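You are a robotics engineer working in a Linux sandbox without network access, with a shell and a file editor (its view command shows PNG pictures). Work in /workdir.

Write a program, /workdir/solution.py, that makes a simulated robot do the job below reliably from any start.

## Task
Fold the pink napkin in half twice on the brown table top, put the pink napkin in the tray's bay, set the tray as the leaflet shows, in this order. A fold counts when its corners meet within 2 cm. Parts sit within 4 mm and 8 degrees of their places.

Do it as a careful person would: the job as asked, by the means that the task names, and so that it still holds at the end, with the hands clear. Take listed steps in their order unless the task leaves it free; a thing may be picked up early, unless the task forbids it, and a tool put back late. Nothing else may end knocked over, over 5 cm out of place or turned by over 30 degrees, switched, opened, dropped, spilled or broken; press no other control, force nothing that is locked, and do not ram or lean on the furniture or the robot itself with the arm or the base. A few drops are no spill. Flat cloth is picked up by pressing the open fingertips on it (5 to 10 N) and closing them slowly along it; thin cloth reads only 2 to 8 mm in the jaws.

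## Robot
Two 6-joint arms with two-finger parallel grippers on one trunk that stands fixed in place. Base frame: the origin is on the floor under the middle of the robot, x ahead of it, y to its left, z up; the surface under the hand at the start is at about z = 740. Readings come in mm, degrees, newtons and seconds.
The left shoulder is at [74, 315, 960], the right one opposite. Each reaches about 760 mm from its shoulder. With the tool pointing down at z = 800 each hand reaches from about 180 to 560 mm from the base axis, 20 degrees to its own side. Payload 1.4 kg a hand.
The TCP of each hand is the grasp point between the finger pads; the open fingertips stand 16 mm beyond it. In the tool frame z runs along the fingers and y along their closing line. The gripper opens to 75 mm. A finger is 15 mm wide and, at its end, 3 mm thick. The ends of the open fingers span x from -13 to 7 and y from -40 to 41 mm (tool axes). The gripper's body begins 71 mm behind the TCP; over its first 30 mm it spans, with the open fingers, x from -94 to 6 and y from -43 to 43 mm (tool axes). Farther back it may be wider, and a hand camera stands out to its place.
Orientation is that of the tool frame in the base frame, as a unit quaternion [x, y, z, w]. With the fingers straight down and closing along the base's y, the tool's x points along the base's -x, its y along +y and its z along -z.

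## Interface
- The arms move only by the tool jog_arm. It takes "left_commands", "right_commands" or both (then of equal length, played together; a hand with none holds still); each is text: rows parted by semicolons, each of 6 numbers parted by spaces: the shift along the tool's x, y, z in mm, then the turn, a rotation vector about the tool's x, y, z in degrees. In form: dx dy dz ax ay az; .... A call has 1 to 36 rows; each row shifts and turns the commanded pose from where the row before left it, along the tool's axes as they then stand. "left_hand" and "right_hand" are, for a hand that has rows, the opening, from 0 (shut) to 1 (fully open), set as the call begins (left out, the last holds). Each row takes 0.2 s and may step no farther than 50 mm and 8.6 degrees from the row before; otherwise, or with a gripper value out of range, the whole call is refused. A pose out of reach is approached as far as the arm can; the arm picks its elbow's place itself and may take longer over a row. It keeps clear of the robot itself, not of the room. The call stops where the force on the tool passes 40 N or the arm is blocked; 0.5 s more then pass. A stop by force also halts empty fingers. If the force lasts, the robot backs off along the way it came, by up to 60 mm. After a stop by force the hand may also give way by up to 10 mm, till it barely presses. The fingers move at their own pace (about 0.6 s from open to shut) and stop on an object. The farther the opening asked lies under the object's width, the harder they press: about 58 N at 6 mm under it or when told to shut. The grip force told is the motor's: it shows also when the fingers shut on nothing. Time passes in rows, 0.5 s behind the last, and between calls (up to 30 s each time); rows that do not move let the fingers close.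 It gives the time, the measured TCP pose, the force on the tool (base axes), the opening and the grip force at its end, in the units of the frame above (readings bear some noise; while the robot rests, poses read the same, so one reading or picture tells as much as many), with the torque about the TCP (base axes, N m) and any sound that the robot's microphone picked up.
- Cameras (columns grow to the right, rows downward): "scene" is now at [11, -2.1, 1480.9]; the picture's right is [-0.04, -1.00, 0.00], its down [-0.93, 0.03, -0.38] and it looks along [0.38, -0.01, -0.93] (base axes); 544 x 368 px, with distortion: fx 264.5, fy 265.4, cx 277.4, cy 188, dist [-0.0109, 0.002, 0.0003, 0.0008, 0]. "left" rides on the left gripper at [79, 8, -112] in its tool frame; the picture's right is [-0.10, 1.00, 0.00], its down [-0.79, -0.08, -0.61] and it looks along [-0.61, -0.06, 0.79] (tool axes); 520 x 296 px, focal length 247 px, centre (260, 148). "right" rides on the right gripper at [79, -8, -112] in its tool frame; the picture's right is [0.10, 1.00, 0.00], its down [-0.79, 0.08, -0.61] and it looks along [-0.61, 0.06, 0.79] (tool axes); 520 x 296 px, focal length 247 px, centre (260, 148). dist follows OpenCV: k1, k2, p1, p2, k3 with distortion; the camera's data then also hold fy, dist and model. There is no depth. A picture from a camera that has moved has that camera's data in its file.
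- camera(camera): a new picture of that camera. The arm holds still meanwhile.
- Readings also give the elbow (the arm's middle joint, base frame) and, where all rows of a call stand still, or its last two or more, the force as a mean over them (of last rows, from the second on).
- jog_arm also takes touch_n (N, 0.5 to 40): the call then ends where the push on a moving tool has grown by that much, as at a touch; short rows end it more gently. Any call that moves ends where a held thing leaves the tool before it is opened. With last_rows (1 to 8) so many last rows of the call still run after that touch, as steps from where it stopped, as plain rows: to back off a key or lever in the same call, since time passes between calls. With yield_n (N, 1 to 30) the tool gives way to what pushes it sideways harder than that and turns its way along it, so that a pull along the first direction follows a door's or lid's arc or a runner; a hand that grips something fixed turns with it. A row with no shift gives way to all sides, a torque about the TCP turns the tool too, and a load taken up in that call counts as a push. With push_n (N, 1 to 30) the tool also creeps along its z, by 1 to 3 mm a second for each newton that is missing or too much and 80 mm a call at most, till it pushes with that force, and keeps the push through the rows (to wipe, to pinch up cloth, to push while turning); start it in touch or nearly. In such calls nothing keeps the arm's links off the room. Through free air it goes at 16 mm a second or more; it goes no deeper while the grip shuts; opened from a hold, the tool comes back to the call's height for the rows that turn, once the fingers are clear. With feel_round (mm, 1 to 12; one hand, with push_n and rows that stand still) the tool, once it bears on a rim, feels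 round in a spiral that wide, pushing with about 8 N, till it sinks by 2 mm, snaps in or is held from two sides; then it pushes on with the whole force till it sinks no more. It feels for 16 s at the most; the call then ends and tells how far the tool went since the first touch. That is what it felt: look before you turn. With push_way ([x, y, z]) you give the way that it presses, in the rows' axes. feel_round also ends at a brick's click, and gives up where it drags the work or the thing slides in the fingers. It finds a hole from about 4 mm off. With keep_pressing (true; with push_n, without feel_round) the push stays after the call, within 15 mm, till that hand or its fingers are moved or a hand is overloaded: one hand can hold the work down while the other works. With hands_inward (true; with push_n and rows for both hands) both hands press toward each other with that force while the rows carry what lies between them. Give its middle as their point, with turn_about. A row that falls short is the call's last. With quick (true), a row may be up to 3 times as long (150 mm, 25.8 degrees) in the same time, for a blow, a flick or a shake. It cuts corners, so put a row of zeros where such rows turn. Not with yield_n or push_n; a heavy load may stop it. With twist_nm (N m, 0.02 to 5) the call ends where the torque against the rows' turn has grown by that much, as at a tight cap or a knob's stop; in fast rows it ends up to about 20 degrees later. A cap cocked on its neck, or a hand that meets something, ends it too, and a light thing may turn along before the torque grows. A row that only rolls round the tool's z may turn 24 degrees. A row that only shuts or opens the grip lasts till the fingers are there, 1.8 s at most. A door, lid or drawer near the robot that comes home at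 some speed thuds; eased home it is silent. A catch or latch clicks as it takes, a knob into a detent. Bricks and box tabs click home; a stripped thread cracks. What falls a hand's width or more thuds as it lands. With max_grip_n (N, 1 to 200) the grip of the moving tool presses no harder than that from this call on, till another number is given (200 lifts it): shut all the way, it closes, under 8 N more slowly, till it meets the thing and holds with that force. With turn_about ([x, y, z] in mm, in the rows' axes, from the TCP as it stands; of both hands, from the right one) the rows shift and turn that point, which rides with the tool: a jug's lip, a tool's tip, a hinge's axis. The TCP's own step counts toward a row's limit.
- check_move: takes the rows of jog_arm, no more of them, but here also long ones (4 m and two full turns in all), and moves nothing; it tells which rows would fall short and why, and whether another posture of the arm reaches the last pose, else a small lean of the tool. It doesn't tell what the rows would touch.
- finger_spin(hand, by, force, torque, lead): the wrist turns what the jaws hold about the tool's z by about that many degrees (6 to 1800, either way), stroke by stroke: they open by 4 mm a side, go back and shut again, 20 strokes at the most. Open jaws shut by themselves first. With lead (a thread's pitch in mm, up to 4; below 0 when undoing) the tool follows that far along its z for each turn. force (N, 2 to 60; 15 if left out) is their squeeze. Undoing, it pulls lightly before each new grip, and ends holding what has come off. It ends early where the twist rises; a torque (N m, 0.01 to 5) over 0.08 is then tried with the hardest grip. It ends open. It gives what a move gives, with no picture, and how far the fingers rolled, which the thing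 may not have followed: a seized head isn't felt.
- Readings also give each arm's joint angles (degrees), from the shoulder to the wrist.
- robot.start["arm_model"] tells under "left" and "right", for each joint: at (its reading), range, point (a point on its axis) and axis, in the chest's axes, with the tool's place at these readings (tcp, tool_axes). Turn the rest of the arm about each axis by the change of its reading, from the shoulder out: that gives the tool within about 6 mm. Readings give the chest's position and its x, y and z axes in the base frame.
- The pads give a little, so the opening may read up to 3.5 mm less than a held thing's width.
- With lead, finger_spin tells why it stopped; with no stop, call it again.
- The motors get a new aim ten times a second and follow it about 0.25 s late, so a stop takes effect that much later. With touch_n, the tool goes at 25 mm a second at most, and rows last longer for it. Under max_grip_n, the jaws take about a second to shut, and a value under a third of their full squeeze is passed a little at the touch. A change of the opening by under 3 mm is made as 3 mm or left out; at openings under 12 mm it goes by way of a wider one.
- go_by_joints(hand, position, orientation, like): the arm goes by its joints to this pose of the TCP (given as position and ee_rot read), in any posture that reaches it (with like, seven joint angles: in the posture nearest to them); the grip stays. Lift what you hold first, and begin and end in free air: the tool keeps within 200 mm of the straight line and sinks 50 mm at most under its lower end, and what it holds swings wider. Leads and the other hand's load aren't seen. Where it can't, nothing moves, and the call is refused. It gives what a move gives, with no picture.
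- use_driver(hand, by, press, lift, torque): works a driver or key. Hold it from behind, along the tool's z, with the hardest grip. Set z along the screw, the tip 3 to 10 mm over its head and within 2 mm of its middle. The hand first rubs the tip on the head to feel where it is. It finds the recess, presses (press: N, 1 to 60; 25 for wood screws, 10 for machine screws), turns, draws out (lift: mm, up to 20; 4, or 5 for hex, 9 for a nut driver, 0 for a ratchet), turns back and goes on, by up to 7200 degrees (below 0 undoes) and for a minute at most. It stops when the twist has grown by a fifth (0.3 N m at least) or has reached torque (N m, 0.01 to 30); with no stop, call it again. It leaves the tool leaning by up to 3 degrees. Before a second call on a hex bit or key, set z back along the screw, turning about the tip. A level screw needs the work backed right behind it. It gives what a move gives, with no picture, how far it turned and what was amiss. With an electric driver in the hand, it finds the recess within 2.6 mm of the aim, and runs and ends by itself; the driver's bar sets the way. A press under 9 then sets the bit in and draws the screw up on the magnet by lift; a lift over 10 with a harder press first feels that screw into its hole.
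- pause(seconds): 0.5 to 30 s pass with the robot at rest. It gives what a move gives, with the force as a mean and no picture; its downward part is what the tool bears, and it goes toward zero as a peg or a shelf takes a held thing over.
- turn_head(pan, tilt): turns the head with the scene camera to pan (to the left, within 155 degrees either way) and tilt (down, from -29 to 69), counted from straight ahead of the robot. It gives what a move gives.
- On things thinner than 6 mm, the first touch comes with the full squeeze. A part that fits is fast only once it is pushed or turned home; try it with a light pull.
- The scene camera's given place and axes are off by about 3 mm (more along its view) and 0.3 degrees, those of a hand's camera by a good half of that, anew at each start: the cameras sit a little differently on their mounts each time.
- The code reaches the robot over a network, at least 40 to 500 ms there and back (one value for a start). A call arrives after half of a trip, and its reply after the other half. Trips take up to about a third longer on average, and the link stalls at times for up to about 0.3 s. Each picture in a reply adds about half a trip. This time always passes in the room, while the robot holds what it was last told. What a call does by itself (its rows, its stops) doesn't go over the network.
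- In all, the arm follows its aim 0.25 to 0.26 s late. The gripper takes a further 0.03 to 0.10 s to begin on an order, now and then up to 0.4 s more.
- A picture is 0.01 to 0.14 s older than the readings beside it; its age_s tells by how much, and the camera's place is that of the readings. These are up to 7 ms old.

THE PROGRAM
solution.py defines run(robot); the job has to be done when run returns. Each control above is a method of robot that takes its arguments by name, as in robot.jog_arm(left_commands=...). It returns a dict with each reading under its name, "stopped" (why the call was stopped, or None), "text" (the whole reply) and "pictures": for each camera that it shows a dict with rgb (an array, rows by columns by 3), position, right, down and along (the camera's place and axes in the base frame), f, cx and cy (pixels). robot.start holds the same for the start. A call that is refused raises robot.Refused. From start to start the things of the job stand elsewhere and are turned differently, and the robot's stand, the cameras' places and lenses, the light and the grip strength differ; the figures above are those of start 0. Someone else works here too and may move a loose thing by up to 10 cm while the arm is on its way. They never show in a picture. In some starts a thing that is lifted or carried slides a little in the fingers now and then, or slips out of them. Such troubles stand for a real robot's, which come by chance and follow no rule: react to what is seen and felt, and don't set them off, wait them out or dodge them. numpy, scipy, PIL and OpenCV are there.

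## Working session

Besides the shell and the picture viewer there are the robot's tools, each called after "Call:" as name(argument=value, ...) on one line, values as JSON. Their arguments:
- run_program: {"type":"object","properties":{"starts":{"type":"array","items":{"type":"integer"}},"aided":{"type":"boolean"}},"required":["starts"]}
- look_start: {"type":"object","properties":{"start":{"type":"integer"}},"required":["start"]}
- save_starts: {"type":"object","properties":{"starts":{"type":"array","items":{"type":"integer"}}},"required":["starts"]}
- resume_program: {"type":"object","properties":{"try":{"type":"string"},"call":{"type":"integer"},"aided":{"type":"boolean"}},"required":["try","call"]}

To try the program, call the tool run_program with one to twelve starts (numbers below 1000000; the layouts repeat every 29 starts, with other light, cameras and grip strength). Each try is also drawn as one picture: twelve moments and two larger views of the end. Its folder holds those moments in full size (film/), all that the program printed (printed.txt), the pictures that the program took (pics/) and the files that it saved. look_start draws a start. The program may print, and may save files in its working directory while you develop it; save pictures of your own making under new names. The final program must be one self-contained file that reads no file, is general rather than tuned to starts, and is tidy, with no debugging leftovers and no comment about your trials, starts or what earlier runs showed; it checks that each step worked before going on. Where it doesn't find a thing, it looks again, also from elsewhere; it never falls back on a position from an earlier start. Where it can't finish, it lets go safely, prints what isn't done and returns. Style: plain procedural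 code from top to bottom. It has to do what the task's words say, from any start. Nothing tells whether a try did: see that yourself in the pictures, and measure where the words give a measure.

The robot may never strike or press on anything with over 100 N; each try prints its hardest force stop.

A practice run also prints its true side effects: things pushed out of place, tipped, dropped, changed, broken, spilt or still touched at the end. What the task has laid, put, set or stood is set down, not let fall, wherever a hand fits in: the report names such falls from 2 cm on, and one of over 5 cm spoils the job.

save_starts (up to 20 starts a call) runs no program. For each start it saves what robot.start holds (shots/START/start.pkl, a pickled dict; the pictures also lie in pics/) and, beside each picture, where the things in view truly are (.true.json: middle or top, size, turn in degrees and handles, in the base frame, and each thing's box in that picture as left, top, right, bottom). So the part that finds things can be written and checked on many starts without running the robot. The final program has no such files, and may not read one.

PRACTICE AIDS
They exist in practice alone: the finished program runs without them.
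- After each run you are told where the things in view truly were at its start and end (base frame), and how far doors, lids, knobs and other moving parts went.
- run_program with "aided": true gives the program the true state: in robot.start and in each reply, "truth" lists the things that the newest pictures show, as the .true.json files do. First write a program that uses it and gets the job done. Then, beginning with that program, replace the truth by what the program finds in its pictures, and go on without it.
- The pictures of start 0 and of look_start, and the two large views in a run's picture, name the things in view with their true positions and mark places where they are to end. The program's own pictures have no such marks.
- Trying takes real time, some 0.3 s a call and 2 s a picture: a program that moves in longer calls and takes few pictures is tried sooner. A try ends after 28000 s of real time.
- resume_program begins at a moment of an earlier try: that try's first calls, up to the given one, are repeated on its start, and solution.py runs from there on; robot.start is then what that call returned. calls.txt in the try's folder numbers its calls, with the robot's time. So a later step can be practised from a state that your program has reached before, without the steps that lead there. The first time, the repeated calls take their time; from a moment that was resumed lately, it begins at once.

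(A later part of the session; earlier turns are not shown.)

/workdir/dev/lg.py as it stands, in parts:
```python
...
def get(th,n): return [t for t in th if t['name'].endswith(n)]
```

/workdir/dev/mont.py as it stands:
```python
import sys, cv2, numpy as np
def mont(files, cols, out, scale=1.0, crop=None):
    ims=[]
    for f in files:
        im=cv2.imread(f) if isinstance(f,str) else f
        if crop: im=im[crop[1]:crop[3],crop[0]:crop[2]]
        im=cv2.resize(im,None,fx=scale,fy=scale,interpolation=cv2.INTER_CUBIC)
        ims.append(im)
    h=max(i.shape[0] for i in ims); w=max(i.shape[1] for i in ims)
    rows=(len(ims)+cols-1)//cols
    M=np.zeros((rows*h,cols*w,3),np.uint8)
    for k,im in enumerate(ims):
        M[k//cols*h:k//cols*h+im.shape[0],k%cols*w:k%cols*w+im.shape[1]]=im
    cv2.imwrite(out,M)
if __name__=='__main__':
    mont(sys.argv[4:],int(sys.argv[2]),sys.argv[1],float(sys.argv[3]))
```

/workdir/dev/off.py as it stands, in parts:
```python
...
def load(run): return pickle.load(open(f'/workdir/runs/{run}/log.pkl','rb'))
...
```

```bash
cd /workdir/dev; cat src/36_things.py src/38_survey.py; cat devwrap.py; cat off.py
```

```text
# ---------------------------------------------------------------- the round things' outlines

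# Circles that show on a thing, besides its foot, as (height, radius). The first is its mouth.
RINGS = {'flute': [(118, 19.3)], 'sleeve': [(44, 27.5)], 'vase': [(84, 6.3)],
         'bottle': [(184, 13.4), (130, 15.6)], 'rose': [(108, 16.5)], 'block': []}


def in_sight(view, points, but=None, also=()):
    """Whether nothing that stands on the table hides these points."""
    rays = points[:, None] + np.geomspace(3, 330, 26)[:, None] * unit(place_of(view.pose) - points)[:, None]
    gaps = [gap_to_thing(thing, rays) - 1 for thing in [*WORLD.things, *also] if thing is not but]
    behind = norm(rays - points[:, None], axis=-1) > norm(place_of(view.pose) - points, axis=-1)[:, None]
    return ((np.min(gaps + [gap_to_fittings(rays) + 1], 0) > 0) | behind).all(1)


def outline(view, kind, pose):
    """Points of a thing's contour in its own frame, the ways along it and out of it, and its mouth."""
    eye = place_of(inv(pose) @ view.pose)
    z = np.arange(3, height_of(kind) - 1, 2.5)[:, None]
    radius, slope = radius_at(kind, z), (radius_at(kind, z + 2) - radius_at(kind, z - 2)) / 4
    cosine = (radius - slope * (z - eye[2]))[:, 0] / norm(eye[:2])
    parts = []
    for side in (1, -1):
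        out = level(heading(eye) + side * np.degrees(np.arccos(np.clip(cosine, -1, 1))))
        parts.append(np.c_[radius * out + z * UP, slope * out + UP, out, 0 * z][abs(cosine) < 0.95])
    for index, (height, radius) in enumerate(RINGS[kind] + PROFILE[kind][:1]):
        out = level(np.linspace(0, 360, int(2.5 * radius + 12), endpoint=False))
        mouth = index == 0 and kind in ('flute', 'sleeve', 'vase')
        parts.append(np.c_[radius * out + height * UP, np.cross(UP, out), out, np.full(len(out), mouth)])
    parts = np.vstack(parts)
    rays = parts[:, None, :3] + np.geomspace(2, 150, 16)[:, None] * unit(eye - parts[:, :3])[:, None]
    parts = parts[(gap_to_thing(Record(kind=kind, pose=np.eye(4)), rays) > -0.3).all(1)]
    return parts[:, :3], parts[:, 3:6], parts[:, 6:9], parts[:, 9] > 0


def colour_planes(view, blur):
    """The picture as planes in which a change of hue counts more than one of brightness."""
    logs = 100 * np.log(cv2.GaussianBlur(view.rgb, (0, 0), blur) + 15)
    return logs - 0.6 * logs.mean(-1, keepdims=True)


def edge_field(view, blur):
    """For each pixel, the doubled direction across its edge, as long as the edge is clear."""
    down, right = np.gradient(colour_planes(view, blur) * blur ** 0.8, axis=(0, 1))
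    xx, yy, xy = ((a * b).sum(-1) for a, b in ((right, right), (down, down), (right, down)))
    return np.dstack([xx - yy, 2 * xy]) / (xx + yy + 9)[..., None] * ~view.hidden[..., None]


def seen_outline(view, thing, pose):
    points, along, out, mouth = outline(view, thing.kind, pose)
    spots = carried(pose, points)
    seen = in_sight(view, spots, thing)
    normals = picture_normals(view, spots, out @ pose[:3, :3].T, along @ pose[:3, :3].T)
    return points[seen], normals[seen], mouth[seen]


def edge_scores(view, thing, pose, candidates, blur):
    """How well the picture's edges follow the outline at each of some poses that lie near one pose."""
    points, normals, mouth = seen_outline(view, thing, pose)
    if len(points) < 10:
        return np.zeros(len(candidates))
    doubled = np.c_[normals[:, 0] ** 2 - normals[:, 1] ** 2, 2 * normals.prod(1)]
    pixels = project(view, carried(candidates, points))
    scores = (sample(edge_field(view, blur), pixels) * doubled).sum(-1)
    if thing.kind != 'flute':
        own = np.max([likeness(view, colour) for colour, _, _ in BANDS[thing.kind]], 0) * ~view.hidden
        scores += (sample(own, pixels - 2 * normals) - sample(own, pixels + 2 * normals)) * ~mouth
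    return scores @ (1.0 + mouth) / (len(points) + mouth.sum())


def nudged(pose, pivot, steps):
    """A pose turned and shifted in the frame of a pivot."""
    return pivot @ step_pose(steps) @ inv(pivot) @ pose


def fit_thing(views, thing, pose, spread, pivot):
    """The pose near this one at which a thing's outline lies on the edges of all pictures.

    spread tells how far it may be off along and about the pivot's axes. Also gives the share of
    the outline in sight that does lie on edges, which is nan where too little is in sight.
    """
    spread, change, rng = np.asarray(spread, float), np.zeros(6), np.random.default_rng(0)
    scales = [view.focal[0] / norm(place_of(pivot - view.pose)) for view in views]
    for share in (1, 0.4, 0.15):
        steps = change + share * spread * rng.normal(0, 1, (1500, 6)) * (np.arange(1500) > 0)[:, None]
        score = np.mean([edge_scores(view, thing, nudged(pose, pivot, change), nudged(pose, pivot, steps),
                                     np.clip(0.22 * share * spread[:3].max() * scale, 0.8, 3.5))
                         for view, scale in zip(views, scales)], 0)
        change = steps[(score - 0.006 * ((steps / spread) ** 2).sum(1)).argmax()]
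    for reach in (2.0, 1.2, 0.8):
        now, marks = nudged(pose, pivot, change), []
        for view, scale in zip(views, scales):
            points, normals, mouth = seen_outline(view, thing, now)
            if len(points):
                pixels, image = project(view, carried(now, points)), colour_planes(view, 0.7)
                found, steep = find_edges(view, image, pixels, normals, max(reach * scale, 1.5), rising=mouth)
                free = sample(view.hidden, pixels[None], 1.0)[0] == 0
                marks.append((view, points[free], normals[free], found[free], np.minimum(steep / 6, 1)[free]))

        def misses(step):
            return np.concatenate([[]] + [
                ((project(view, carried(nudged(pose, pivot, step), points)) - found) * normals).sum(1) * weight
                for view, points, normals, found, weight in marks])

        change = least_squares(lambda step: soften(np.r_[misses(step), 1.5 * step / spread], 0.6, 6), change).x
    weights = np.concatenate([[]] + [mark[-1] for mark in marks])
    agree = ((abs(misses(change)) < 0.9 * weights) & (weights > 0.35)).sum()
    return nudged(pose, pivot, change), agree / len(weights) if len(weights) > 25 else np.nan


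# ---------------------------------------------------------------- finding the things

# Coloured bands of the things: the tints against the table's, and from what height to what height.
BANDS = {'bottle': [((-0.44, -0.04, -0.38), 50, 122), ((0.11, -0.3, 0.0), 138, 182)],
         'sleeve': [((0.33, -0.04, -0.3), 30, 44)],
         'vase': [((-0.29, 0.22, 0.15), 12, 78)],
         'block': [((0.04, -0.18, 0.25), 25, 43)],
         'flute': [((-0.21, 0.16, -0.55), 118, 118)],
         'rose': [((0.55, 0.2, -0.15), 106, 110), ((-0.3, -0.03, -0.15), 4, 90)]}
LYING_BANDS = {**BANDS, 'sleeve': [((0.25, -0.04, 0.0), 8, 40)],
               'flute': [((-0.15, 0.09, 0.47), 12, 106)]}
KINDS = ('bottle', 'sleeve', 'vase', 'block', 'flute', 'flute', 'rose')


def table_cells(size):
    return cells(WORLD.table[:2] - TABLE_HALF + 12, WORLD.table[:2] + TABLE_HALF - 12, size).reshape(-1, 3)


def likeness(view, colour):
    """How much each pixel has this colour, from 0 for the table's own colour to 1."""
    if not hasattr(view, 'tints'):
        spots = table_cells(12)
        pixels = project(view, spots[gap_to_fittings(spots + 5 * UP) > 10])[None]
        bare = sample(view.hidden | napkin_mask(view), pixels, 1.0)[0] == 0
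        view.tints = tints(view)
        if bare.sum() > 12:
            WORLD.wood[view.camera] = np.median(sample(view.tints, pixels)[0][bare], 0)
        view.tints -= WORLD.wood.get(view.camera, WORLD.wood['scene'])
    weights = np.array([1, 1, 0.3])
    return np.clip(1.2 - 1.3 * norm((view.tints - colour) * weights, axis=-1) / norm(colour * weights), 0, 1)


def colour_scores(views, kind, poses):
    """How well the pictures show a thing's colours at each pose, and other colours beside it."""
    axes, total = poses[:, None, :3, 2], 0
    bands = (BANDS if poses[0, 2, 2] > 0.8 else LYING_BANDS)[kind]
    for colour, low, high in bands:
        z = np.linspace(low, high, int((high - low) / 16) + 1 + (high > low))[:, None]
        middles, radius, found, seen = place_of(poses)[:, None] + z * axes, radius_at(kind, z), 0, 0
        for view in views:
            side = unit(np.cross(axes, place_of(view.pose) - middles))
            ways = np.array([0 * side, side, -side, np.cross(side, axes), np.cross(axes, side)])
            inside = project(view, middles + 0.55 * radius * ways)
            beside = project(view, middles + (radius + 7) * ways[1:3])
            image = likeness(view, colour) * ~view.hidden
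            weight = 1 - sample(view.hidden, inside, 1.0).mean(0)
            found += (sample(image, inside).mean(0) - 0.8 * weight * sample(image, beside).mean(0)).mean(1)
            seen += weight.mean(1)
        total += found / (seen + 0.3)
    return total / len(bands)


def lying_pose(kind, point, yaw, along=0.5):
    """A thing on its side with its top toward a heading and this share of its length over a point."""
    slope = {'rose': 7.0, 'flute': 3.0}.get(kind, 0.0)
    rest = 9.5 if kind == 'rose' else max(radius for _, radius in PROFILE[kind])
    middle = point + (0.5 - along) * height_of(kind) * level(yaw) + rest * UP
    return shift(middle) @ turn(Z, yaw) @ turn(Y, 90 - slope) @ shift([0, 0, -height_of(kind) / 2])


def lying_candidates(views, kind, spots):
    """Poses on the side that have the first coloured band where that colour shows most."""
    colour, low, high = LYING_BANDS[kind][0]
    along = (low + high) / 2 / height_of(kind)
    lifted = spots + radius_at(kind, (low + high) / 2) * UP
    shown = sum(sample(likeness(view, colour) * ~view.hidden, project(view, lifted)) for view in views)
    spots = spots[np.argsort(-shown)[:250]]
    return np.concatenate([lying_pose(kind, spots, yaw, along) for yaw in np.arange(0.0, 360, 6)])


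def surface_points(thing):
    heights = np.linspace(0, height_of(thing.kind), int(height_of(thing.kind) / 12) + 2)[:, None, None]
    return carried(thing.pose, radius_at(thing.kind, heights) * level(np.arange(0, 360, 30)) + heights * UP)


def hide(view, things):
    """The view with these things masked."""
    slices = [rings[k:k + 2].reshape(-1, 3) for rings in map(surface_points, things) for k in range(len(rings) - 1)]
    return Record(**{**vars(view), 'hidden': view.hidden | covered(view, slices, 1)})


def middle_of(thing):
    return place_of(thing.pose @ shift([0, 0, height_of(thing.kind) / 2]))


def upright(thing):
    return thing.pose[2, 2] > 0.8


def loose_things():
    return [thing for thing in WORLD.things if thing.seat is None]


def forget(thing):
    WORLD.things = [other for other in WORLD.things if other is not thing]


def refit(views, thing, off=7):
    """Fit a thing that rests on the table or, less evenly, on the tray. Gives how well its outline agrees."""
    rough = ground_at(surface_points(thing)).any()
    spread = [off, off, 2 + 4 * rough, 0.5 + 4 * rough, 0.5 + 4 * rough, 0.5 if upright(thing) else 5]
    pose, agree = fit_thing(views, thing, thing.pose, spread, shift(middle_of(thing)))
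    if agree > 0.3:
        thing.pose = pose
    return agree


def search(views, kind, spots):
    """The thing that the pictures show best. One that has been upset may lie on its side."""
    choices = [] if kind == 'rose' else [shift(spots)]
    if kind == 'rose' or (WORLD.surveyed and kind != 'block'):
        choices.append(lying_candidates(views, kind, spots))
    found = []
    for poses in choices:
        scores = colour_scores(views, kind, poses)
        thing = Record(kind=kind, pose=poses[scores.argmax()], score=scores.max(), seat=None, agree=0, shown=0)
        found.append(thing)
        if kind in ('flute', 'sleeve') and not upright(thing):
            reversed_pose = nudged(thing.pose, shift(middle_of(thing)), np.array([0, 0, 0, 0, 0, 180.0]))
            found.append(Record(**{**vars(thing), 'pose': reversed_pose}))
    for thing in found * (kind != 'block'):
        thing.agree = np.nan_to_num(refit(views, thing))
    return max(found, key=lambda thing: thing.score + thing.agree)


def find_things(views, known):
    """Add what is missing to the things known, the clearest first. Gives whether all were seen."""
    WORLD.things, kinds, views = list(known), list(KINDS), [hide(view, known) for view in views]
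    for thing in known:
        kinds.remove(thing.kind)
    for kind in kinds:
        spots = table_cells(4)
        if WORLD.surveyed and kind != 'block':
            spots += ground_at(spots)[:, None] * UP
        above = spots + (20 if WORLD.surveyed else 10) * UP
        gaps = [gap_to_fittings(above)] + [gap_to_thing(thing, above) for thing in WORLD.things]
        thing = search(views, kind, spots[np.min(gaps, 0) > (-4 if kind == 'rose' else 4)])
        if thing.score > (0.4 if upright(thing) else 0.2):
            WORLD.things.append(thing)
            views = [hide(view, [thing]) for view in views]
    return len(WORLD.things) == len(KINDS)


def showing(view, thing):
    """How well a picture shows a thing at or just beside its place."""
    beside = cells((-8, -8), (8, 8), 4).reshape(-1, 3) - TABLE * UP
    return colour_scores([view], thing.kind, shift(beside) @ thing.pose).max()


def find_tray_again(scene):
    tray, agree = fit_tray(scene, WORLD.tray, hide(scene, WORLD.things).hidden)
    if agree > 70:
        WORLD.tray = levelled(tray)
    else:
        find_fittings(scene)
    for thing in WORLD.things:
        if thing.seat is not None:
            thing.pose = WORLD.tray @ thing.seat


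def tours(known):
    """Lists of (target, yaw, pitch) for closer looks: at what has been found anew, then all over."""
    if known and len(WORLD.things) == len(KINDS):
        yield [(middle_of(thing), yaw, pitch) for thing in WORLD.things[len(known):]
               for yaw, pitch in ((0, -10), (50, 25), (-50, 25))]
    for stops in (((-250, 355, 0, -10), (0, 335, 0, 0), (-170, 5, 0, 0)),
                  ((-130, 315, 50, 20), (-130, 235, -50, 20)),
                  ((-100, -250, 0, 10), (-100, -350, 45, 25))):
        yield [(WORLD.table + [x, y, 30], yaw, pitch) for x, y, yaw, pitch in stops]


def survey(anew=False):
    """Look whether all stands where it was, and find what does not from several sides."""
    park_both()
    scene = look('scene')
    find_tray_again(scene)
    doubted = [kind for kind in KINDS if anew and (kind != 'block' or not WORLD.surveyed)]
    known = [thing for thing in WORLD.things if thing.seat is not None
             or (thing.kind not in doubted and showing(scene, thing) > 0.5 * thing.shown - 0.05)]
    if len(known) < len(KINDS):
        dbg('survey lost', *['%s %.2f/%.2f' % (t.kind[:2], showing(scene, t), t.shown) for t in WORLD.things if known and not any(t is k for k in known)])  # DEV
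        views = [scene]
        find_things(views, known)
        for tour in tours(known):
            for target, yaw, pitch in tour:
                hand = 'left' if target[1] > WORLD.table[1] - 150 else 'right'
                views += filter(None, [peek(hand, target, yaw, pitch, distance=400, slant=24)])
            park_both()
            if find_things(views, known):
                break
        tell_things()  # DEV
    WORLD.surveyed = True
    for thing in WORLD.things:
        thing.shown = showing(scene, thing)

# ================= DEV
import pickle, time, copy, traceback
np.set_printoptions(precision=1,suppress=True,linewidth=170)
class Stop(Exception): pass
CAP=1e9;STOP=99;START=None
LOG=[];TRUTH={};LASTT=[]
class Proxy:
    def __init__(s,r):
        s.r=r;s.start=r.start;s.Refused=r.Refused;s.n=0;s.note('start',{},dict(r.start))
    def note(s,name,kw,r):
        r={k:v for k,v in r.items()}
        if 'clock' in r: s.last=r
        if r.get('truth'): LASTT[:]=r['truth']
        for t in r.get('truth') or []:
            k=t['name'].split()[-1];c=t.get('centre',t.get('top'))
            if k=='flute':
                ks=[q for q in ('flute','flute2') if q in TRUTH]
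                d=[norm(np.subtract(TRUTH[q]['centre'],c)) for q in ks]
                k=ks[int(np.argmin(d))] if d and (min(d)<60 or len(d)==2) else ('flute2' if d else 'flute')
            TRUTH[k]=t
        LOG.append((name,kw,r,copy.deepcopy(ARM)))
    def __getattr__(s,name):
        def f(**kw):
            if s.last['clock']>CAP: raise Stop()
            s.n+=1
            try: r=getattr(s.r,name)(**kw)
            except s.Refused as e:
                s.n-=1;LOG.append((name,kw,{'refused':str(e)},None));dbg('REFUSED',name,str(e)[:150]);raise
            s.note(name,kw,r)
            if r.get('stopped'): dbg('STOPPED',r['stopped'],{k:v for k,v in kw.items() if 'comm' not in k})
            return r
        return f
DBG=[]
def dbg(*a):
    DBG.append('#%d t%.0f '%(WORLD.robot.n,WORLD.robot.last['clock'])+' '.join(('%.1f'%x if isinstance(x,float) else str(x)) for x in a))
def checkpoint(tag):
    if START is not None and isinstance(tag,int) and tag<=START: return
    w={k:v for k,v in vars(WORLD).items() if k!='robot'}
    pickle.dump((WORLD.robot.n,ARM,w,TRUTH),open('ck_%s.pkl'%tag,'wb'));dbg('CHECKPOINT',tag)
    if tag in (1,2,3,4,10): r4('NAP%d'%tag)
    if tag==STOP: look('scene');raise Stop()
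def truth_world():
    WORLD.things=[]
    for k,t in TRUTH.items():
        kind=k.rstrip('2');c=np.array(t.get('centre',t.get('top')))
        if kind in PROFILE:
            WORLD.things.append(Record(kind=kind,pose=shift(c)@turn(Z,t['yaw'])@turn(Y,t['tilt'])@shift([0,0,-height_of(kind)/2])))
        if kind=='tray': WORLD.tray=shift([*c[:2],TABLE])@turn(Z,t['yaw']+90)
        if kind=='leaflet': WORLD.leaflet=shift([*c[:2],TABLE])@turn(Z,t['yaw']+90)@shift([-96,0,0])
_run=globals().get('run')
def run(robot):
    WORLD.robot=Proxy(robot)
    if START is not None:
        global get_ready,persist
        _persist=persist;n=[0]
        def get_ready(): restore()
        def persist(a,*k):
            n[0]+=1
            if n[0]>START: return _persist(a,*k)
    try: (globals().get('body') or _run)(WORLD.robot)
    except Stop: pass
    except Exception: dbg('EXC',*[l.strip()[:110] for l in traceback.format_exc().split('\n') if l.strip() and not set(l.strip())<=set('~^')][-3:])
    finally:
        pickle.dump(LOG,open('log.pkl','wb'));open('dbg.txt','w').write('\n'.join(DBG)+'\n')
LAYOUT={(603,378):0,(278,215):1,(583,229):2,(562,297):3,(503,307):4,(424,164):5,(528,261):6,(493,328):7,(749,272):8,(621,155):9,(356,279):10,(326,409):11,(502,239):12,(342,347):13,(661,153):14,(300,249):15,(758,259):16,(437,183):17,(525,255):18,(363,192):19,(657,259):20,(432,391):21,(733,363):22,(296,235):23,(618,318):24,(591,390):25,(444,197):26,(335,436):27,(672,304):28}
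def layout():
    c=TRUTH['bottle']['centre'][:2];return LAYOUT[min(LAYOUT,key=lambda k:norm(np.subtract(k,c)))]
def nap(tag=''):
    t=TRUTH['napkin'];c=np.array(t['own_corners']);dbg(tag,'NAP',c.astype(int).tolist(),'top',t['top_z'],'open',t['lies_open']);return c
def restore():
    import base64
    st=WORLD.robot.start;cks=[pickle.loads(base64.b64decode(c)) for c in CK]
    n,arm,w,t=min(cks,key=lambda c:sum(norm(place_of(chain(h,c[1][h].joints)[-1])-st[h+'_position']) for h in SIDE) if 'left_position' in st else 0)
    for a in arm.values():
        pass
    ARM.update(arm);vars(WORLD).update(w);TRUTH.update(t);WORLD.robot.n=n
def gaps(tag=''):
    T=nap(tag);d=norm(T[:,None,:2]-T[None,:,:2],axis=-1);dbg('GAPS',d[np.triu_indices(4,1)].round())
def C(): return np.array(TRUTH['napkin']['own_corners']) if AIDED() else np.zeros((4,3))
def r4(tag):
    if not AIDED(): return dbg(tag,[ARM[h].width for h in SIDE])
    c=C();r=c-c[0];d=norm(c[:,None]-c[None],axis=-1)
    s=('c3',r[3].astype(int),'c1',r[1].astype(int),'c2-c1',(c[2]-c[1]).astype(int)) if d.max()>100 else ('x',r[:,0].astype(int),'y',r[:,1].astype(int),'z',r[:,2].astype(int),'MAX',d.max())
    dbg(tag,'c0',c[0].astype(int),*s,'top',TRUTH['napkin']['top_z']-740,[ARM[h].width for h in SIDE])

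def true_c(kind,near):
    c=[t for t in LASTT if t['name'].split()[-1]==kind]
    return min(c,key=lambda t:norm(np.subtract(t['centre'],near))) if c else None
def tell_left(thing,pose,agree,seat):
    t=true_c(thing.kind,middle_of(thing)) if AIDED() else None
    o=['left',thing.kind,'%.2f'%agree,I(place_of(thing.pose-pose))]
    if t is not None: o+=['true',I(np.array(t['centre'])-middle_of(Record(kind=thing.kind,pose=pose))),'t%d'%t['tilt']]
    dbg(*o)
def AIDED(): return bool(TRUTH)
def tell_things():
    o=[]
    for t in WORLD.things:
        if t.seat is None:
            c=middle_of(t);d=min([norm((np.array(u['centre'])-c)[:2]) for k,u in TRUTH.items() if k.rstrip('2')==t.kind],default=-1)
            o.append('%s%s %d/%d %s'%(t.kind[:2],'' if upright(t) else '_',100*t.score,100*t.agree,('%d'%d if d<9 else '!!%d'%d)))
    dbg(len(WORLD.things),' | '.join(o))
def show_plan(thing,p):
    dbg('plan',p.hand,thing.kind,'h%d p%d w%d'%(p.grip[2,3],round(np.degrees(np.arccos(-p.grip[2,2]))),p.width),I(place_of(p.take)[:2]),'to',I(place_of(p.goal)[:2]),'room %d'%p.room)
def true_hole(step):
    T=TRUTH['tray'];return place_of(shift([*T['centre'][:2],TABLE])@turn(Z,T['yaw']+90)@shift([HOLE_X,HOLES[step.hole][0],8+step.rim]))
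def true_rel(step):
    est=load_pose('right');h=height_of(step.kind)/2
    t=true_c(step.kind,place_of(est)+h*UP)
    if t is None: return np.full(3,99.),-1
    return np.array(t['centre'])-h*est[:3,2]-true_hole(step),t['tilt']
def I(v): return ','.join('%d'%round(x) for x in v)
def tell_aim(step,mouth,ahead):
    if not AIDED(): return
    rel,tilt=true_rel(step);dbg('AIM err',I(foot('right')-mouth-step.beyond*ahead-rel),'t%d'%tilt)
def tell_depth(tag,step,mouth,aim=None):
    o='%s %d'%(tag,mouth[2]-foot('right')[2])
    if aim is not None: o+='[%s]'%I((foot('right')-place_of(aim))[:2])
    if AIDED() and LOOKS:
        look('right');rel,tilt=true_rel(step);o+='(%s t%d)'%(I(rel),tilt)
    dbg('D',o)
LOOKS=False
PEEP=False
def peep(tag):
    if PEEP: look('right');dbg('PEEP',tag)
import sys; sys.path.insert(0,'/workdir/dev')
import lib as L, numpy as np, pickle, cv2, json, copy, time
from lib import *
from mont import mont
from lg import shot, get
np.set_printoptions(precision=1,suppress=True,linewidth=170)
L.dbg=lambda *a: print(*[('%.1f'%x if isinstance(x,float) else x) for x in a])
class One:
    def __init__(s,r): s.r=r
    def camera(s,camera): return s.r
def load(run): return pickle.load(open(f'/workdir/runs/{run}/log.pkl','rb'))
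def views(run,cam=None):
    o=[]
    for i,(name,kw,r,arm) in enumerate(load(run)):
        if name=='camera' and (cam is None or kw['camera']==cam):
            ARM.update(arm);WORLD.robot=One(r);v=look(kw['camera']);v.n=i;v.truth=r.get('truth');v.arm=arm;o.append(v)
    return o
def shotview(s,cam='scene'):
    d,th=shot(s);start_arms(d);WORLD.robot=One(d);return look(cam),th
def bgr(v,k=1): return cv2.resize(v.rgb[...,::-1].astype(np.uint8),None,fx=k,fy=k,interpolation=cv2.INTER_CUBIC)
def dots(im,px,k=1,c=(0,255,0),r=1):
    for p in np.reshape(px,(-1,2)):
        if abs(p).max()<5000: cv2.circle(im,tuple(((p+.5)*k-.5).round().astype(int).tolist()),r,c,-1)
    return im
def world_from_shot(s):
    "truth world of a saved start; hands parked"
    d,th=shot(s);start_arms(d)
    for h in SIDE: ARM[h].joints=joints_for(h,parking_pose(h))
    WORLD.things=[];nap=None
    for t in th:
        kind=t['name'].split()[-1];c=np.array(t.get('centre',t.get('top')))
        if kind in PROFILE: WORLD.things.append(Record(kind=kind,seat=None,shown=0,pose=shift(c)@turn(Z,t['yaw'])@turn(Y,t['tilt'])@shift([0,0,-height_of(kind)/2])))
        if kind=='tray': WORLD.tray=shift([*c[:2],TABLE])@turn(Z,t['yaw']+90)
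        if kind=='napkin': nap=np.array(t['own_corners'])
    lf=[t for t in th if t['name']=='leaflet']
    WORLD.leaflet=shift([*lf[0]['centre'][:2],TABLE])@turn(Z,lf[0]['yaw']+90)@shift([-96,0,0]) if lf else shift([nap[:,0].max()+25,nap[:,1].mean(),TABLE])
    WORLD.table=place_of(WORLD.tray)+[190,325,0]
    return nap
def truth_things(truth):
    o=[]
    for t in truth or []:
        kind=t['name'].split()[-1];c=np.array(t.get('centre',t.get('top')))
        if kind in PROFILE: o.append(Record(kind=kind,c=c,pose=shift(c)@turn(Z,t['yaw'])@turn(Y,t['tilt'])@shift([0,0,-height_of(kind)/2])))
        if kind=='tray': WORLD.tray=shift([*c[:2],TABLE])@turn(Z,t['yaw']+90)
    WORLD.leaflet=shift([900,0,740]);WORLD.things=o
    return o
def draw(v,t,pose,k=2,im=None,c=(0,255,0)):
    im=bgr(v,k) if im is None else im
    p,n,m=seen_outline(v,t,pose)
    return dots(im,project(v,carried(pose,p)),k,c,1) if len(p) else im
def crop(im,v,t,pose,k,size=420):
    c=project(v,carried(pose,np.array([[0,0,height_of(t.kind)/2]])))[0]*k
    return cv2.getRectSubPix(im,(size,size),tuple(c.astype(float)))
```

```bash
cd /workdir/runs; ls | tail -14; grep -v -e slide -e '  lags' -e 'run up' -e '  load' -e '  hole' 078_start436/dbg.txt | cut -c1-200 | head -70
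```

```text
077_start437
077_start439
078_start435
078_start436
078_start438
078_start440
078_start444
078_start445
078_start447
078_start450
078_start452
078_start458
078_start462
078_start468
#5 t8 fittings [554.   4. 740.] leaf [556.  70.   0.] 0.66 tray [ 345.1 -322.2   -0.1] 0.18 297
#20 t48 cal left 7 [ -1.9   1.    2.1  -4.9  -4.4   1.4 -16.2   6.9  11.1  -3.9   2.8   1.7] miss 0.57
#23 t60 survey lost
#43 t148 5 va 63/30 !!11 | bl 48/0 6 | fl 80/51 2 | fl 77/42 6 | ro_ 24/54 3
#58 t208 cal right 7 [-1.   0.1  2.3 -2.4  0.1 -3.8 -6.4 10.2  5.  -5.6  0.1  2.7] miss 0.47
#58 t208 CHECKPOINT 0
#62 t216 line [267.7   6.7  -3.4] 314.5
#62 t216 lay [511.   16.1  -3.4] [0 0] 0 -301
#69 t235 still 136 1.3
#72 t240   rock l 0.37 13 r 0.28 12
#73 t241   rock l -0.29 12 r -0.21 10
#74 t242   rock l 0.11 11 r 0.34 11
#75 t243   rock l 0.02 9 r -0.25 8
#76 t244   rock l 0.10 11 r 0.18 9
#80 t257 pinched c0 [261 162 741] c3 [277 -17   0] c1 [ -20 -314    0] c2-c1 [278 -26   1] top 25.0 [2.3, 2.3]
#82 t266 hang c0 [251 186 975] c3 [  -8   -7 -223] c1 [ -30 -311   -4] c2-c1 [   8    9 -201] top 280.0 [2.3, 2.3]
#83 t273 laid c0 [498 174 741] c3 [-221    3    1] c1 [ -15 -320    1] c2-c1 [-217    3   -1] top 33.0 [2.3, 2.3]
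#85 t278 CHECKPOINT 1
#85 t278 NAP1 c0 [494 172 741] c3 [-217    5    1] c1 [ -15 -315    1] c2-c1 [-213    0   -1] top 17.0 [16.3, 16.0]
#92 t291 MISHAP an edge of the napkin is not to be seen
#94 t294 survey lost
#114 t368 6 va 63/30 !!11 | bl 48/0 6 | fl 80/51 2 | fl 77/42 6 | ro_ 24/54 3 | bo_ 33/24 !!51
#116 t368 plan left bottle h58 p88 w75 193,-66 to 359,327 room 10
#120 t402 confirm 0.34 [ 5.8 -6.4 -0.5]
#124 t411 gripped 51.3 of 52.0
#146 t447 left bottle 0.22 0,0,0 true -44,-6,0 t90
#146 t447 MISHAP the bottle has not stayed where it was put
#153 t460 survey lost va 0.71/0.71 fl 0.76/0.76 fl 0.74/0.74 ro 0.34/0.34 bo 0.31/inf
#173 t568 6 bl 48/0 6 | bo_ 60/41 4 | va 76/34 !!10 | fl 83/47 6 | fl 83/53 2 | ro_ 30/46 5
#176 t568 line [427.9   8.3  -1.3] 318.8 depth 265.9
#176 t568 lay [380.6  33.4   0. ] [0 0] 30 170.4
#182 t614 still 211 0.2
#185 t619   rock l 0.23 8 r 0.26 11
#186 t620   rock l -0.19 8 r -0.17 7
#187 t622   rock l 0.19 7 r -0.06 7
#188 t623   rock l -0.19 7 r -0.03 6
#189 t624   rock l 0.05 6 r -0.10 6
#193 t636 pinched c0 [480 173 742] c3 [-179    3    0] c1 [ -10 -316    0] c2-c1 [-180   -3   -1] top 19.0 [1.9, 2.3]
#194 t642 hang c0 [567 197 779] c3 [-30  -2  -3] c1 [  10 -312    1] c2-c1 [-21 -11  -3] top 191.0 [1.9, 2.3]
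#195 t650 laid c0 [504 203 741] c3 [-24  -3   0] c1 [  23 -311    0] c2-c1 [-22 -12   2] top 20.0 [1.9, 2.3]
#202 t668 CHECKPOINT 2
#202 t668 NAP2 c0 [499 204 741] c3 [-27  -2   0] c1 [  14 -317    0] c2-c1 [-12  -6   1] top 25.0 [16.0, 16.3]
#204 t668 strip [ 360.4 -119.9    0.7] corner [144.2   1.5] [146.6   7.8   0. ] 315.5 c [142 322 152   5 140   0 115 320]
#207 t679 still 92 0.7
#218 t694 crease c0 [498 204 741] c3 [-27  -2   0] c1 [  22 -314    1] c2-c1 [-9 -5  1] top 33.0 [1.9, 16.3]
#225 t708 PEEP before
#230 t719 PEEP under
#232 t723 corner c0 [494 201 741] c3 [-26  -2   0] c1 [  23 -302   33] c2-c1 [-6 -2 -1] top 42.0 [1.9, 1.9]
#233 t728 page [ -5.5  -6.7  -6.6  -5.1 -10.8]
#235 t732 end [123.8 197.1   0. ] guess [137.2 206.5] c [129 205 144   3 138   0 102 205] holds [-119.2   25.1] [-28.3  27.6]
#236 t737 landed c0 [487  87 741] x [  0   3  -3 -26] y [  0 -40 -43   0] z [ 0 41 41  0] MAX 64.2 top 42.0 [1.9, 1.9]
#236 t737 tips -32,-38,10 -116,-57,22 miss 5,3,-1 -4,-3,-1
#237 t737 PEEP landed
#239 t742 alone c0 [486  91 741] x [  0   8   2 -25] y [  0 -41 -44  -1] z [ 0 43 43  0] MAX 67.4 top 44.0 [14.1, 1.9]
#247 t759 CHECKPOINT 3
#247 t759 NAP3 c0 [486  91 741] x [  0   7   6 -25] y [ 0 -2 -9 -1] z [0 0 1 0] MAX 32.0 top 20.0 [14.1, 20.1]
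#249 t759 quarter [326.2 -70.5 740. ] [406.1 -71.6 740. ] 157.8 154.9
#254 t772 still 100 0.3
#265 t788 crease c0 [487  89 741] x [  0   7   6 -26] y [  0  -3 -10  -1] z [0 0 1 0] MAX 33.3 top 29.0 [1.9, 20.1]
#272 t801 PEEP before
#277 t813 PEEP under
#279 t821 corner c0 [485  91 741] x [  0   8   7 -25] y [  0  -4 -10   0] z [0 0 1 0] MAX 33.5 top 38.0 [1.9, 2.7]
#281 t826 alone c0 [485  91 741] x [  0   8   7 -25] y [  0  -4 -10   0] z [0 0 1 0] MAX 33.5 top 37.0 [16.0, 2.7]
#283 t837 there c0 [ 395 -258  749] x [  0   7   6 -20] y [  0  -6 -12   1] z [0 0 1 0] MAX 29.1 top 64.0 [16.0, 2.7]
#290 t855 CHECKPOINT 4
#290 t855 NAP4 c0 [ 395 -257  749] x [  0   7   5 -20] y [  0  -6 -12   0] z [0 0 1 0] MAX 27.7 top 27.0 [16.0, 46.4]
#291 t855 survey lost
#291 t855 7 bl 48/0 6 | bo_ 60/41 4 | va 76/34 !!10 | fl 83/47 6 | fl 83/53 2 | ro_ 30/46 5 | sl 44/69 5
#291 t855 plan left sleeve h42 p0 w75 192,210 to 375,-52 room 22
#294 t864 confirm 0.61 [-4.1  1.3 -0.3]
```

```bash
cd /workdir/runs; grep -h -e rock -e pinched 078_start*/dbg.txt | cut -c1-120 | head -90
```

```text
#91 t224   rock l 0.20 16 r 0.28 10
#92 t225   rock l -0.27 10 r -0.22 8
#93 t227   rock l 0.32 12 r 0.06 7
#94 t228   rock l -0.34 12 r 0.09 6
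#95 t229   rock l 0.27 11 r 0.07 8
#99 t242 pinched c0 [283 274 741] c3 [278  -7   0] c1 [  -5 -322    0] c2-c1 [283  -9   1] top 27.0 [2.4, 1.9]
#119 t302   rock l -0.12 9 r -0.15 7
#120 t303   rock l -0.12 10 r 0.21 8
#121 t304   rock l -0.11 9 r -0.14 8
#122 t305   rock l -0.13 9 r 0.09 6
#126 t318 pinched c0 [501 269 741] c3 [-179  -11    0] c1 [   8 -319    1] c2-c1 [-179  -15   -1] top 24.0 [2.2, 1.6]
#72 t240   rock l 0.37 13 r 0.28 12
#73 t241   rock l -0.29 12 r -0.21 10
#74 t242   rock l 0.11 11 r 0.34 11
#75 t243   rock l 0.02 9 r -0.25 8
#76 t244   rock l 0.10 11 r 0.18 9
#80 t257 pinched c0 [261 162 741] c3 [277 -17   0] c1 [ -20 -314    0] c2-c1 [278 -26   1] top 25.0 [2.3, 2.3]
#185 t619   rock l 0.23 8 r 0.26 11
#186 t620   rock l -0.19 8 r -0.17 7
#187 t622   rock l 0.19 7 r -0.06 7
#188 t623   rock l -0.19 7 r -0.03 6
#189 t624   rock l 0.05 6 r -0.10 6
#193 t636 pinched c0 [480 173 742] c3 [-179    3    0] c1 [ -10 -316    0] c2-c1 [-180   -3   -1] top 19.0 [1.9, 2.3]
#138 t279   rock l 0.25 15 r 0.23 12
#139 t280   rock l -0.34 14 r -0.29 11
#140 t281   rock l 0.37 13 r 0.24 10
#141 t282   rock l -0.35 14 r -0.23 10
#142 t283   rock l 0.30 11 r 0.24 10
#146 t295 pinched c0 [230 224 741] c3 [280  -9   0] c1 [  -1 -321    0] c2-c1 [278 -11   1] top 27.0 [2.2, 2.0]
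#164 t344   rock l -0.25 11 r 0.00 12
#165 t346   rock l 0.32 10 r -0.04 12
#166 t347   rock l -0.27 9 r 0.03 11
#167 t348   rock l 0.17 10 r 0.00 13
#168 t349   rock l -0.25 9 r 0.05 11
#172 t360 pinched c0 [497 214 741] c3 [-180  -16    0] c1 [  12 -320    1] c2-c1 [-177  -18   -1] top 29.0 [2.0, 2.2]
#93 t198   rock l 0.38 12 r -0.15 7
#94 t199   rock l -0.27 10 r 0.13 7
#95 t200   rock l 0.23 9 r -0.11 6
#96 t201   rock l -0.27 11 r -0.11 5
#97 t203   rock l 0.24 10 r -0.13 6
#101 t214 pinched c0 [237 105 741] c3 [282  10   0] c1 [  14 -320    0] c2-c1 [284   7   2] top 25.0 [2.2, 2.2]
#121 t268   rock l -0.15 9 r 0.03 11
#122 t269   rock l 0.27 9 r 0.06 12
#123 t270   rock l -0.21 9 r 0.04 10
#124 t271   rock l 0.25 11 r 0.05 11
#125 t272   rock l -0.25 10 r 0.09 10
#129 t284 pinched c0 [498 107 741] c3 [-179  -14    0] c1 [  17 -319    1] c2-c1 [-182  -18   -1] top 23.0 [2.2, 2.2]
#87 t186   rock l 0.18 7 r 0.20 12
#88 t187   rock l -0.17 6 r -0.28 10
#89 t188   rock l 0.18 8 r 0.27 9
#90 t189   rock l -0.20 7 r -0.28 9
#91 t190   rock l 0.22 7 r 0.32 10
#95 t201 pinched c0 [331  74 741] c3 [282  -3   0] c1 [  -1 -321    0] c2-c1 [287  -6   1] top 23.0 [2.2, 1.8]
#147 t301   rock l 0.14 10 r -0.20 10
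#148 t302   rock l -0.23 8 r 0.27 10
#149 t303   rock l 0.19 8 r -0.19 7
#150 t304   rock l -0.25 9 r 0.26 10
#151 t305   rock l 0.23 8 r -0.23 9
#155 t317 pinched c0 [508  65 741] c3 [-179  -13    0] c1 [  20 -318    1] c2-c1 [-182  -18   -1] top 24.0 [2.2, 2.2]
#147 t298   rock l 0.17 9 r 0.06 11
#148 t299   rock l -0.24 8 r 0.05 12
#149 t300   rock l 0.21 8 r 0.07 12
#150 t301   rock l -0.20 8 r 0.03 11
#151 t302   rock l 0.08 7 r 0.05 12
#155 t314 pinched c0 [330  73 741] c3 [284  -9   0] c1 [  -2 -323    0] c2-c1 [282  -9   1] top 26.0 [2.4, 2.2]
#177 t371   rock l -0.19 7 r 0.19 10
#178 t372   rock l 0.10 7 r -0.23 8
#179 t373   rock l 0.15 7 r 0.24 8
#180 t374   rock l 0.09 6 r -0.21 8
#181 t375   rock l 0.11 7 r 0.20 6
#185 t386 pinched c0 [500  72 741] c3 [-177    4    0] c1 [  -4 -321    1] c2-c1 [-189    2   -1] top 21.0 [2.4, 2.2]
#64 t155   rock l 0.18 8 r -0.01 7
#65 t156   rock l -0.17 7 r 0.01 6
#66 t157   rock l 0.17 6 r 0.03 7
#67 t158   rock l -0.18 8 r 0.05 8
#68 t159   rock l 0.12 6 r 0.01 7
#72 t172 pinched c0 [383 104 741] c3 [280  -3   0] c1 [   0 -323    0] c2-c1 [283  -3   1] top 20.0 [2.0, 2.0]
#98 t239   rock l 0.22 7 r 0.15 9
#99 t240   rock l 0.16 6 r -0.18 7
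#100 t242   rock l 0.15 6 r 0.16 10
#101 t243   rock l 0.18 8 r -0.06 8
#102 t244   rock l 0.12 7 r -0.13 8
#106 t256 pinched c0 [537 102 742] c3 [-181   -6   -1] c1 [  10 -318    0] c2-c1 [-185  -11   -1] top 18.0 [2.0, 2.4]
#87 t211   rock l 0.35 14 r 0.22 8
#88 t212   rock l -0.33 12 r -0.13 6
#89 t214   rock l 0.27 12 r -0.10 6
#90 t215   rock l -0.30 11 r -0.04 5
#91 t216   rock l 0.34 10 r -0.06 6
#95 t229 pinched c0 [221 172 741] c3 [280  -8   0] c1 [  -5 -318    0] c2-c1 [279 -13   2] top 27.0 [2.3, 2.3]
#117 t292   rock l 0.09 7 r 0.11 5
```

```bash
cd /workdir/dev; cat t89.py; python3 - <<'E'
from off import *
Lg=load('078_start436')
last=None
for i,(n,kw,r,a) in enumerate(Lg[:125]):
    for t in r.get('truth') or []:
        k=t['name'].split()[-1]
        if k in('bottle','sleeve'):
            key=(k,tuple(np.round(np.array(t['centre'])/5).astype(int)),round(t['tilt']/5))
            if not hasattr(L,'_s'): L._s={}
            if L._s.get(k)!=key: print(i,n,kw.get('camera'),k,t['centre'],t['tilt'],r['clock'])
            L._s[k]=key
E
python3 t89.py 078_start436 1 45 4
```

```text
from off import *
# t89.py run from to cols [scale]: all pictures between two calls
run,a,b,c=sys.argv[1],int(sys.argv[2]),int(sys.argv[3]),int(sys.argv[4]);ims=[]
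for v in views(run):
    if a<=v.n<=b:
        im=np.zeros((368,544,3),np.uint8);x=bgr(v,1);im[:x.shape[0],:x.shape[1]]=x
        cv2.putText(im,'%d %s'%(v.n,v.camera),(2,14),0,.5,(0,255,0),1);ims.append(im)
mont(ims,c,'/tmp/m.png')
0 start None sleeve [201.0, 209.0, 762.0] 0 0.0
0 start None bottle [278.0, 215.0, 832.0] 0 0.0
63 jog_arm None bottle [214.0, 71.0, 766.0] 91 223.1
64 jog_arm None bottle [209.0, 72.0, 766.0] 90 224.3
70 jog_arm None bottle [204.0, 77.0, 766.0] 91 236.8
71 jog_arm None bottle [199.0, 84.0, 766.0] 90 238.5
77 jog_arm None bottle [199.0, 88.0, 766.0] 91 252.7
81 jog_arm None bottle [175.0, -68.0, 766.0] 90 261.3
```

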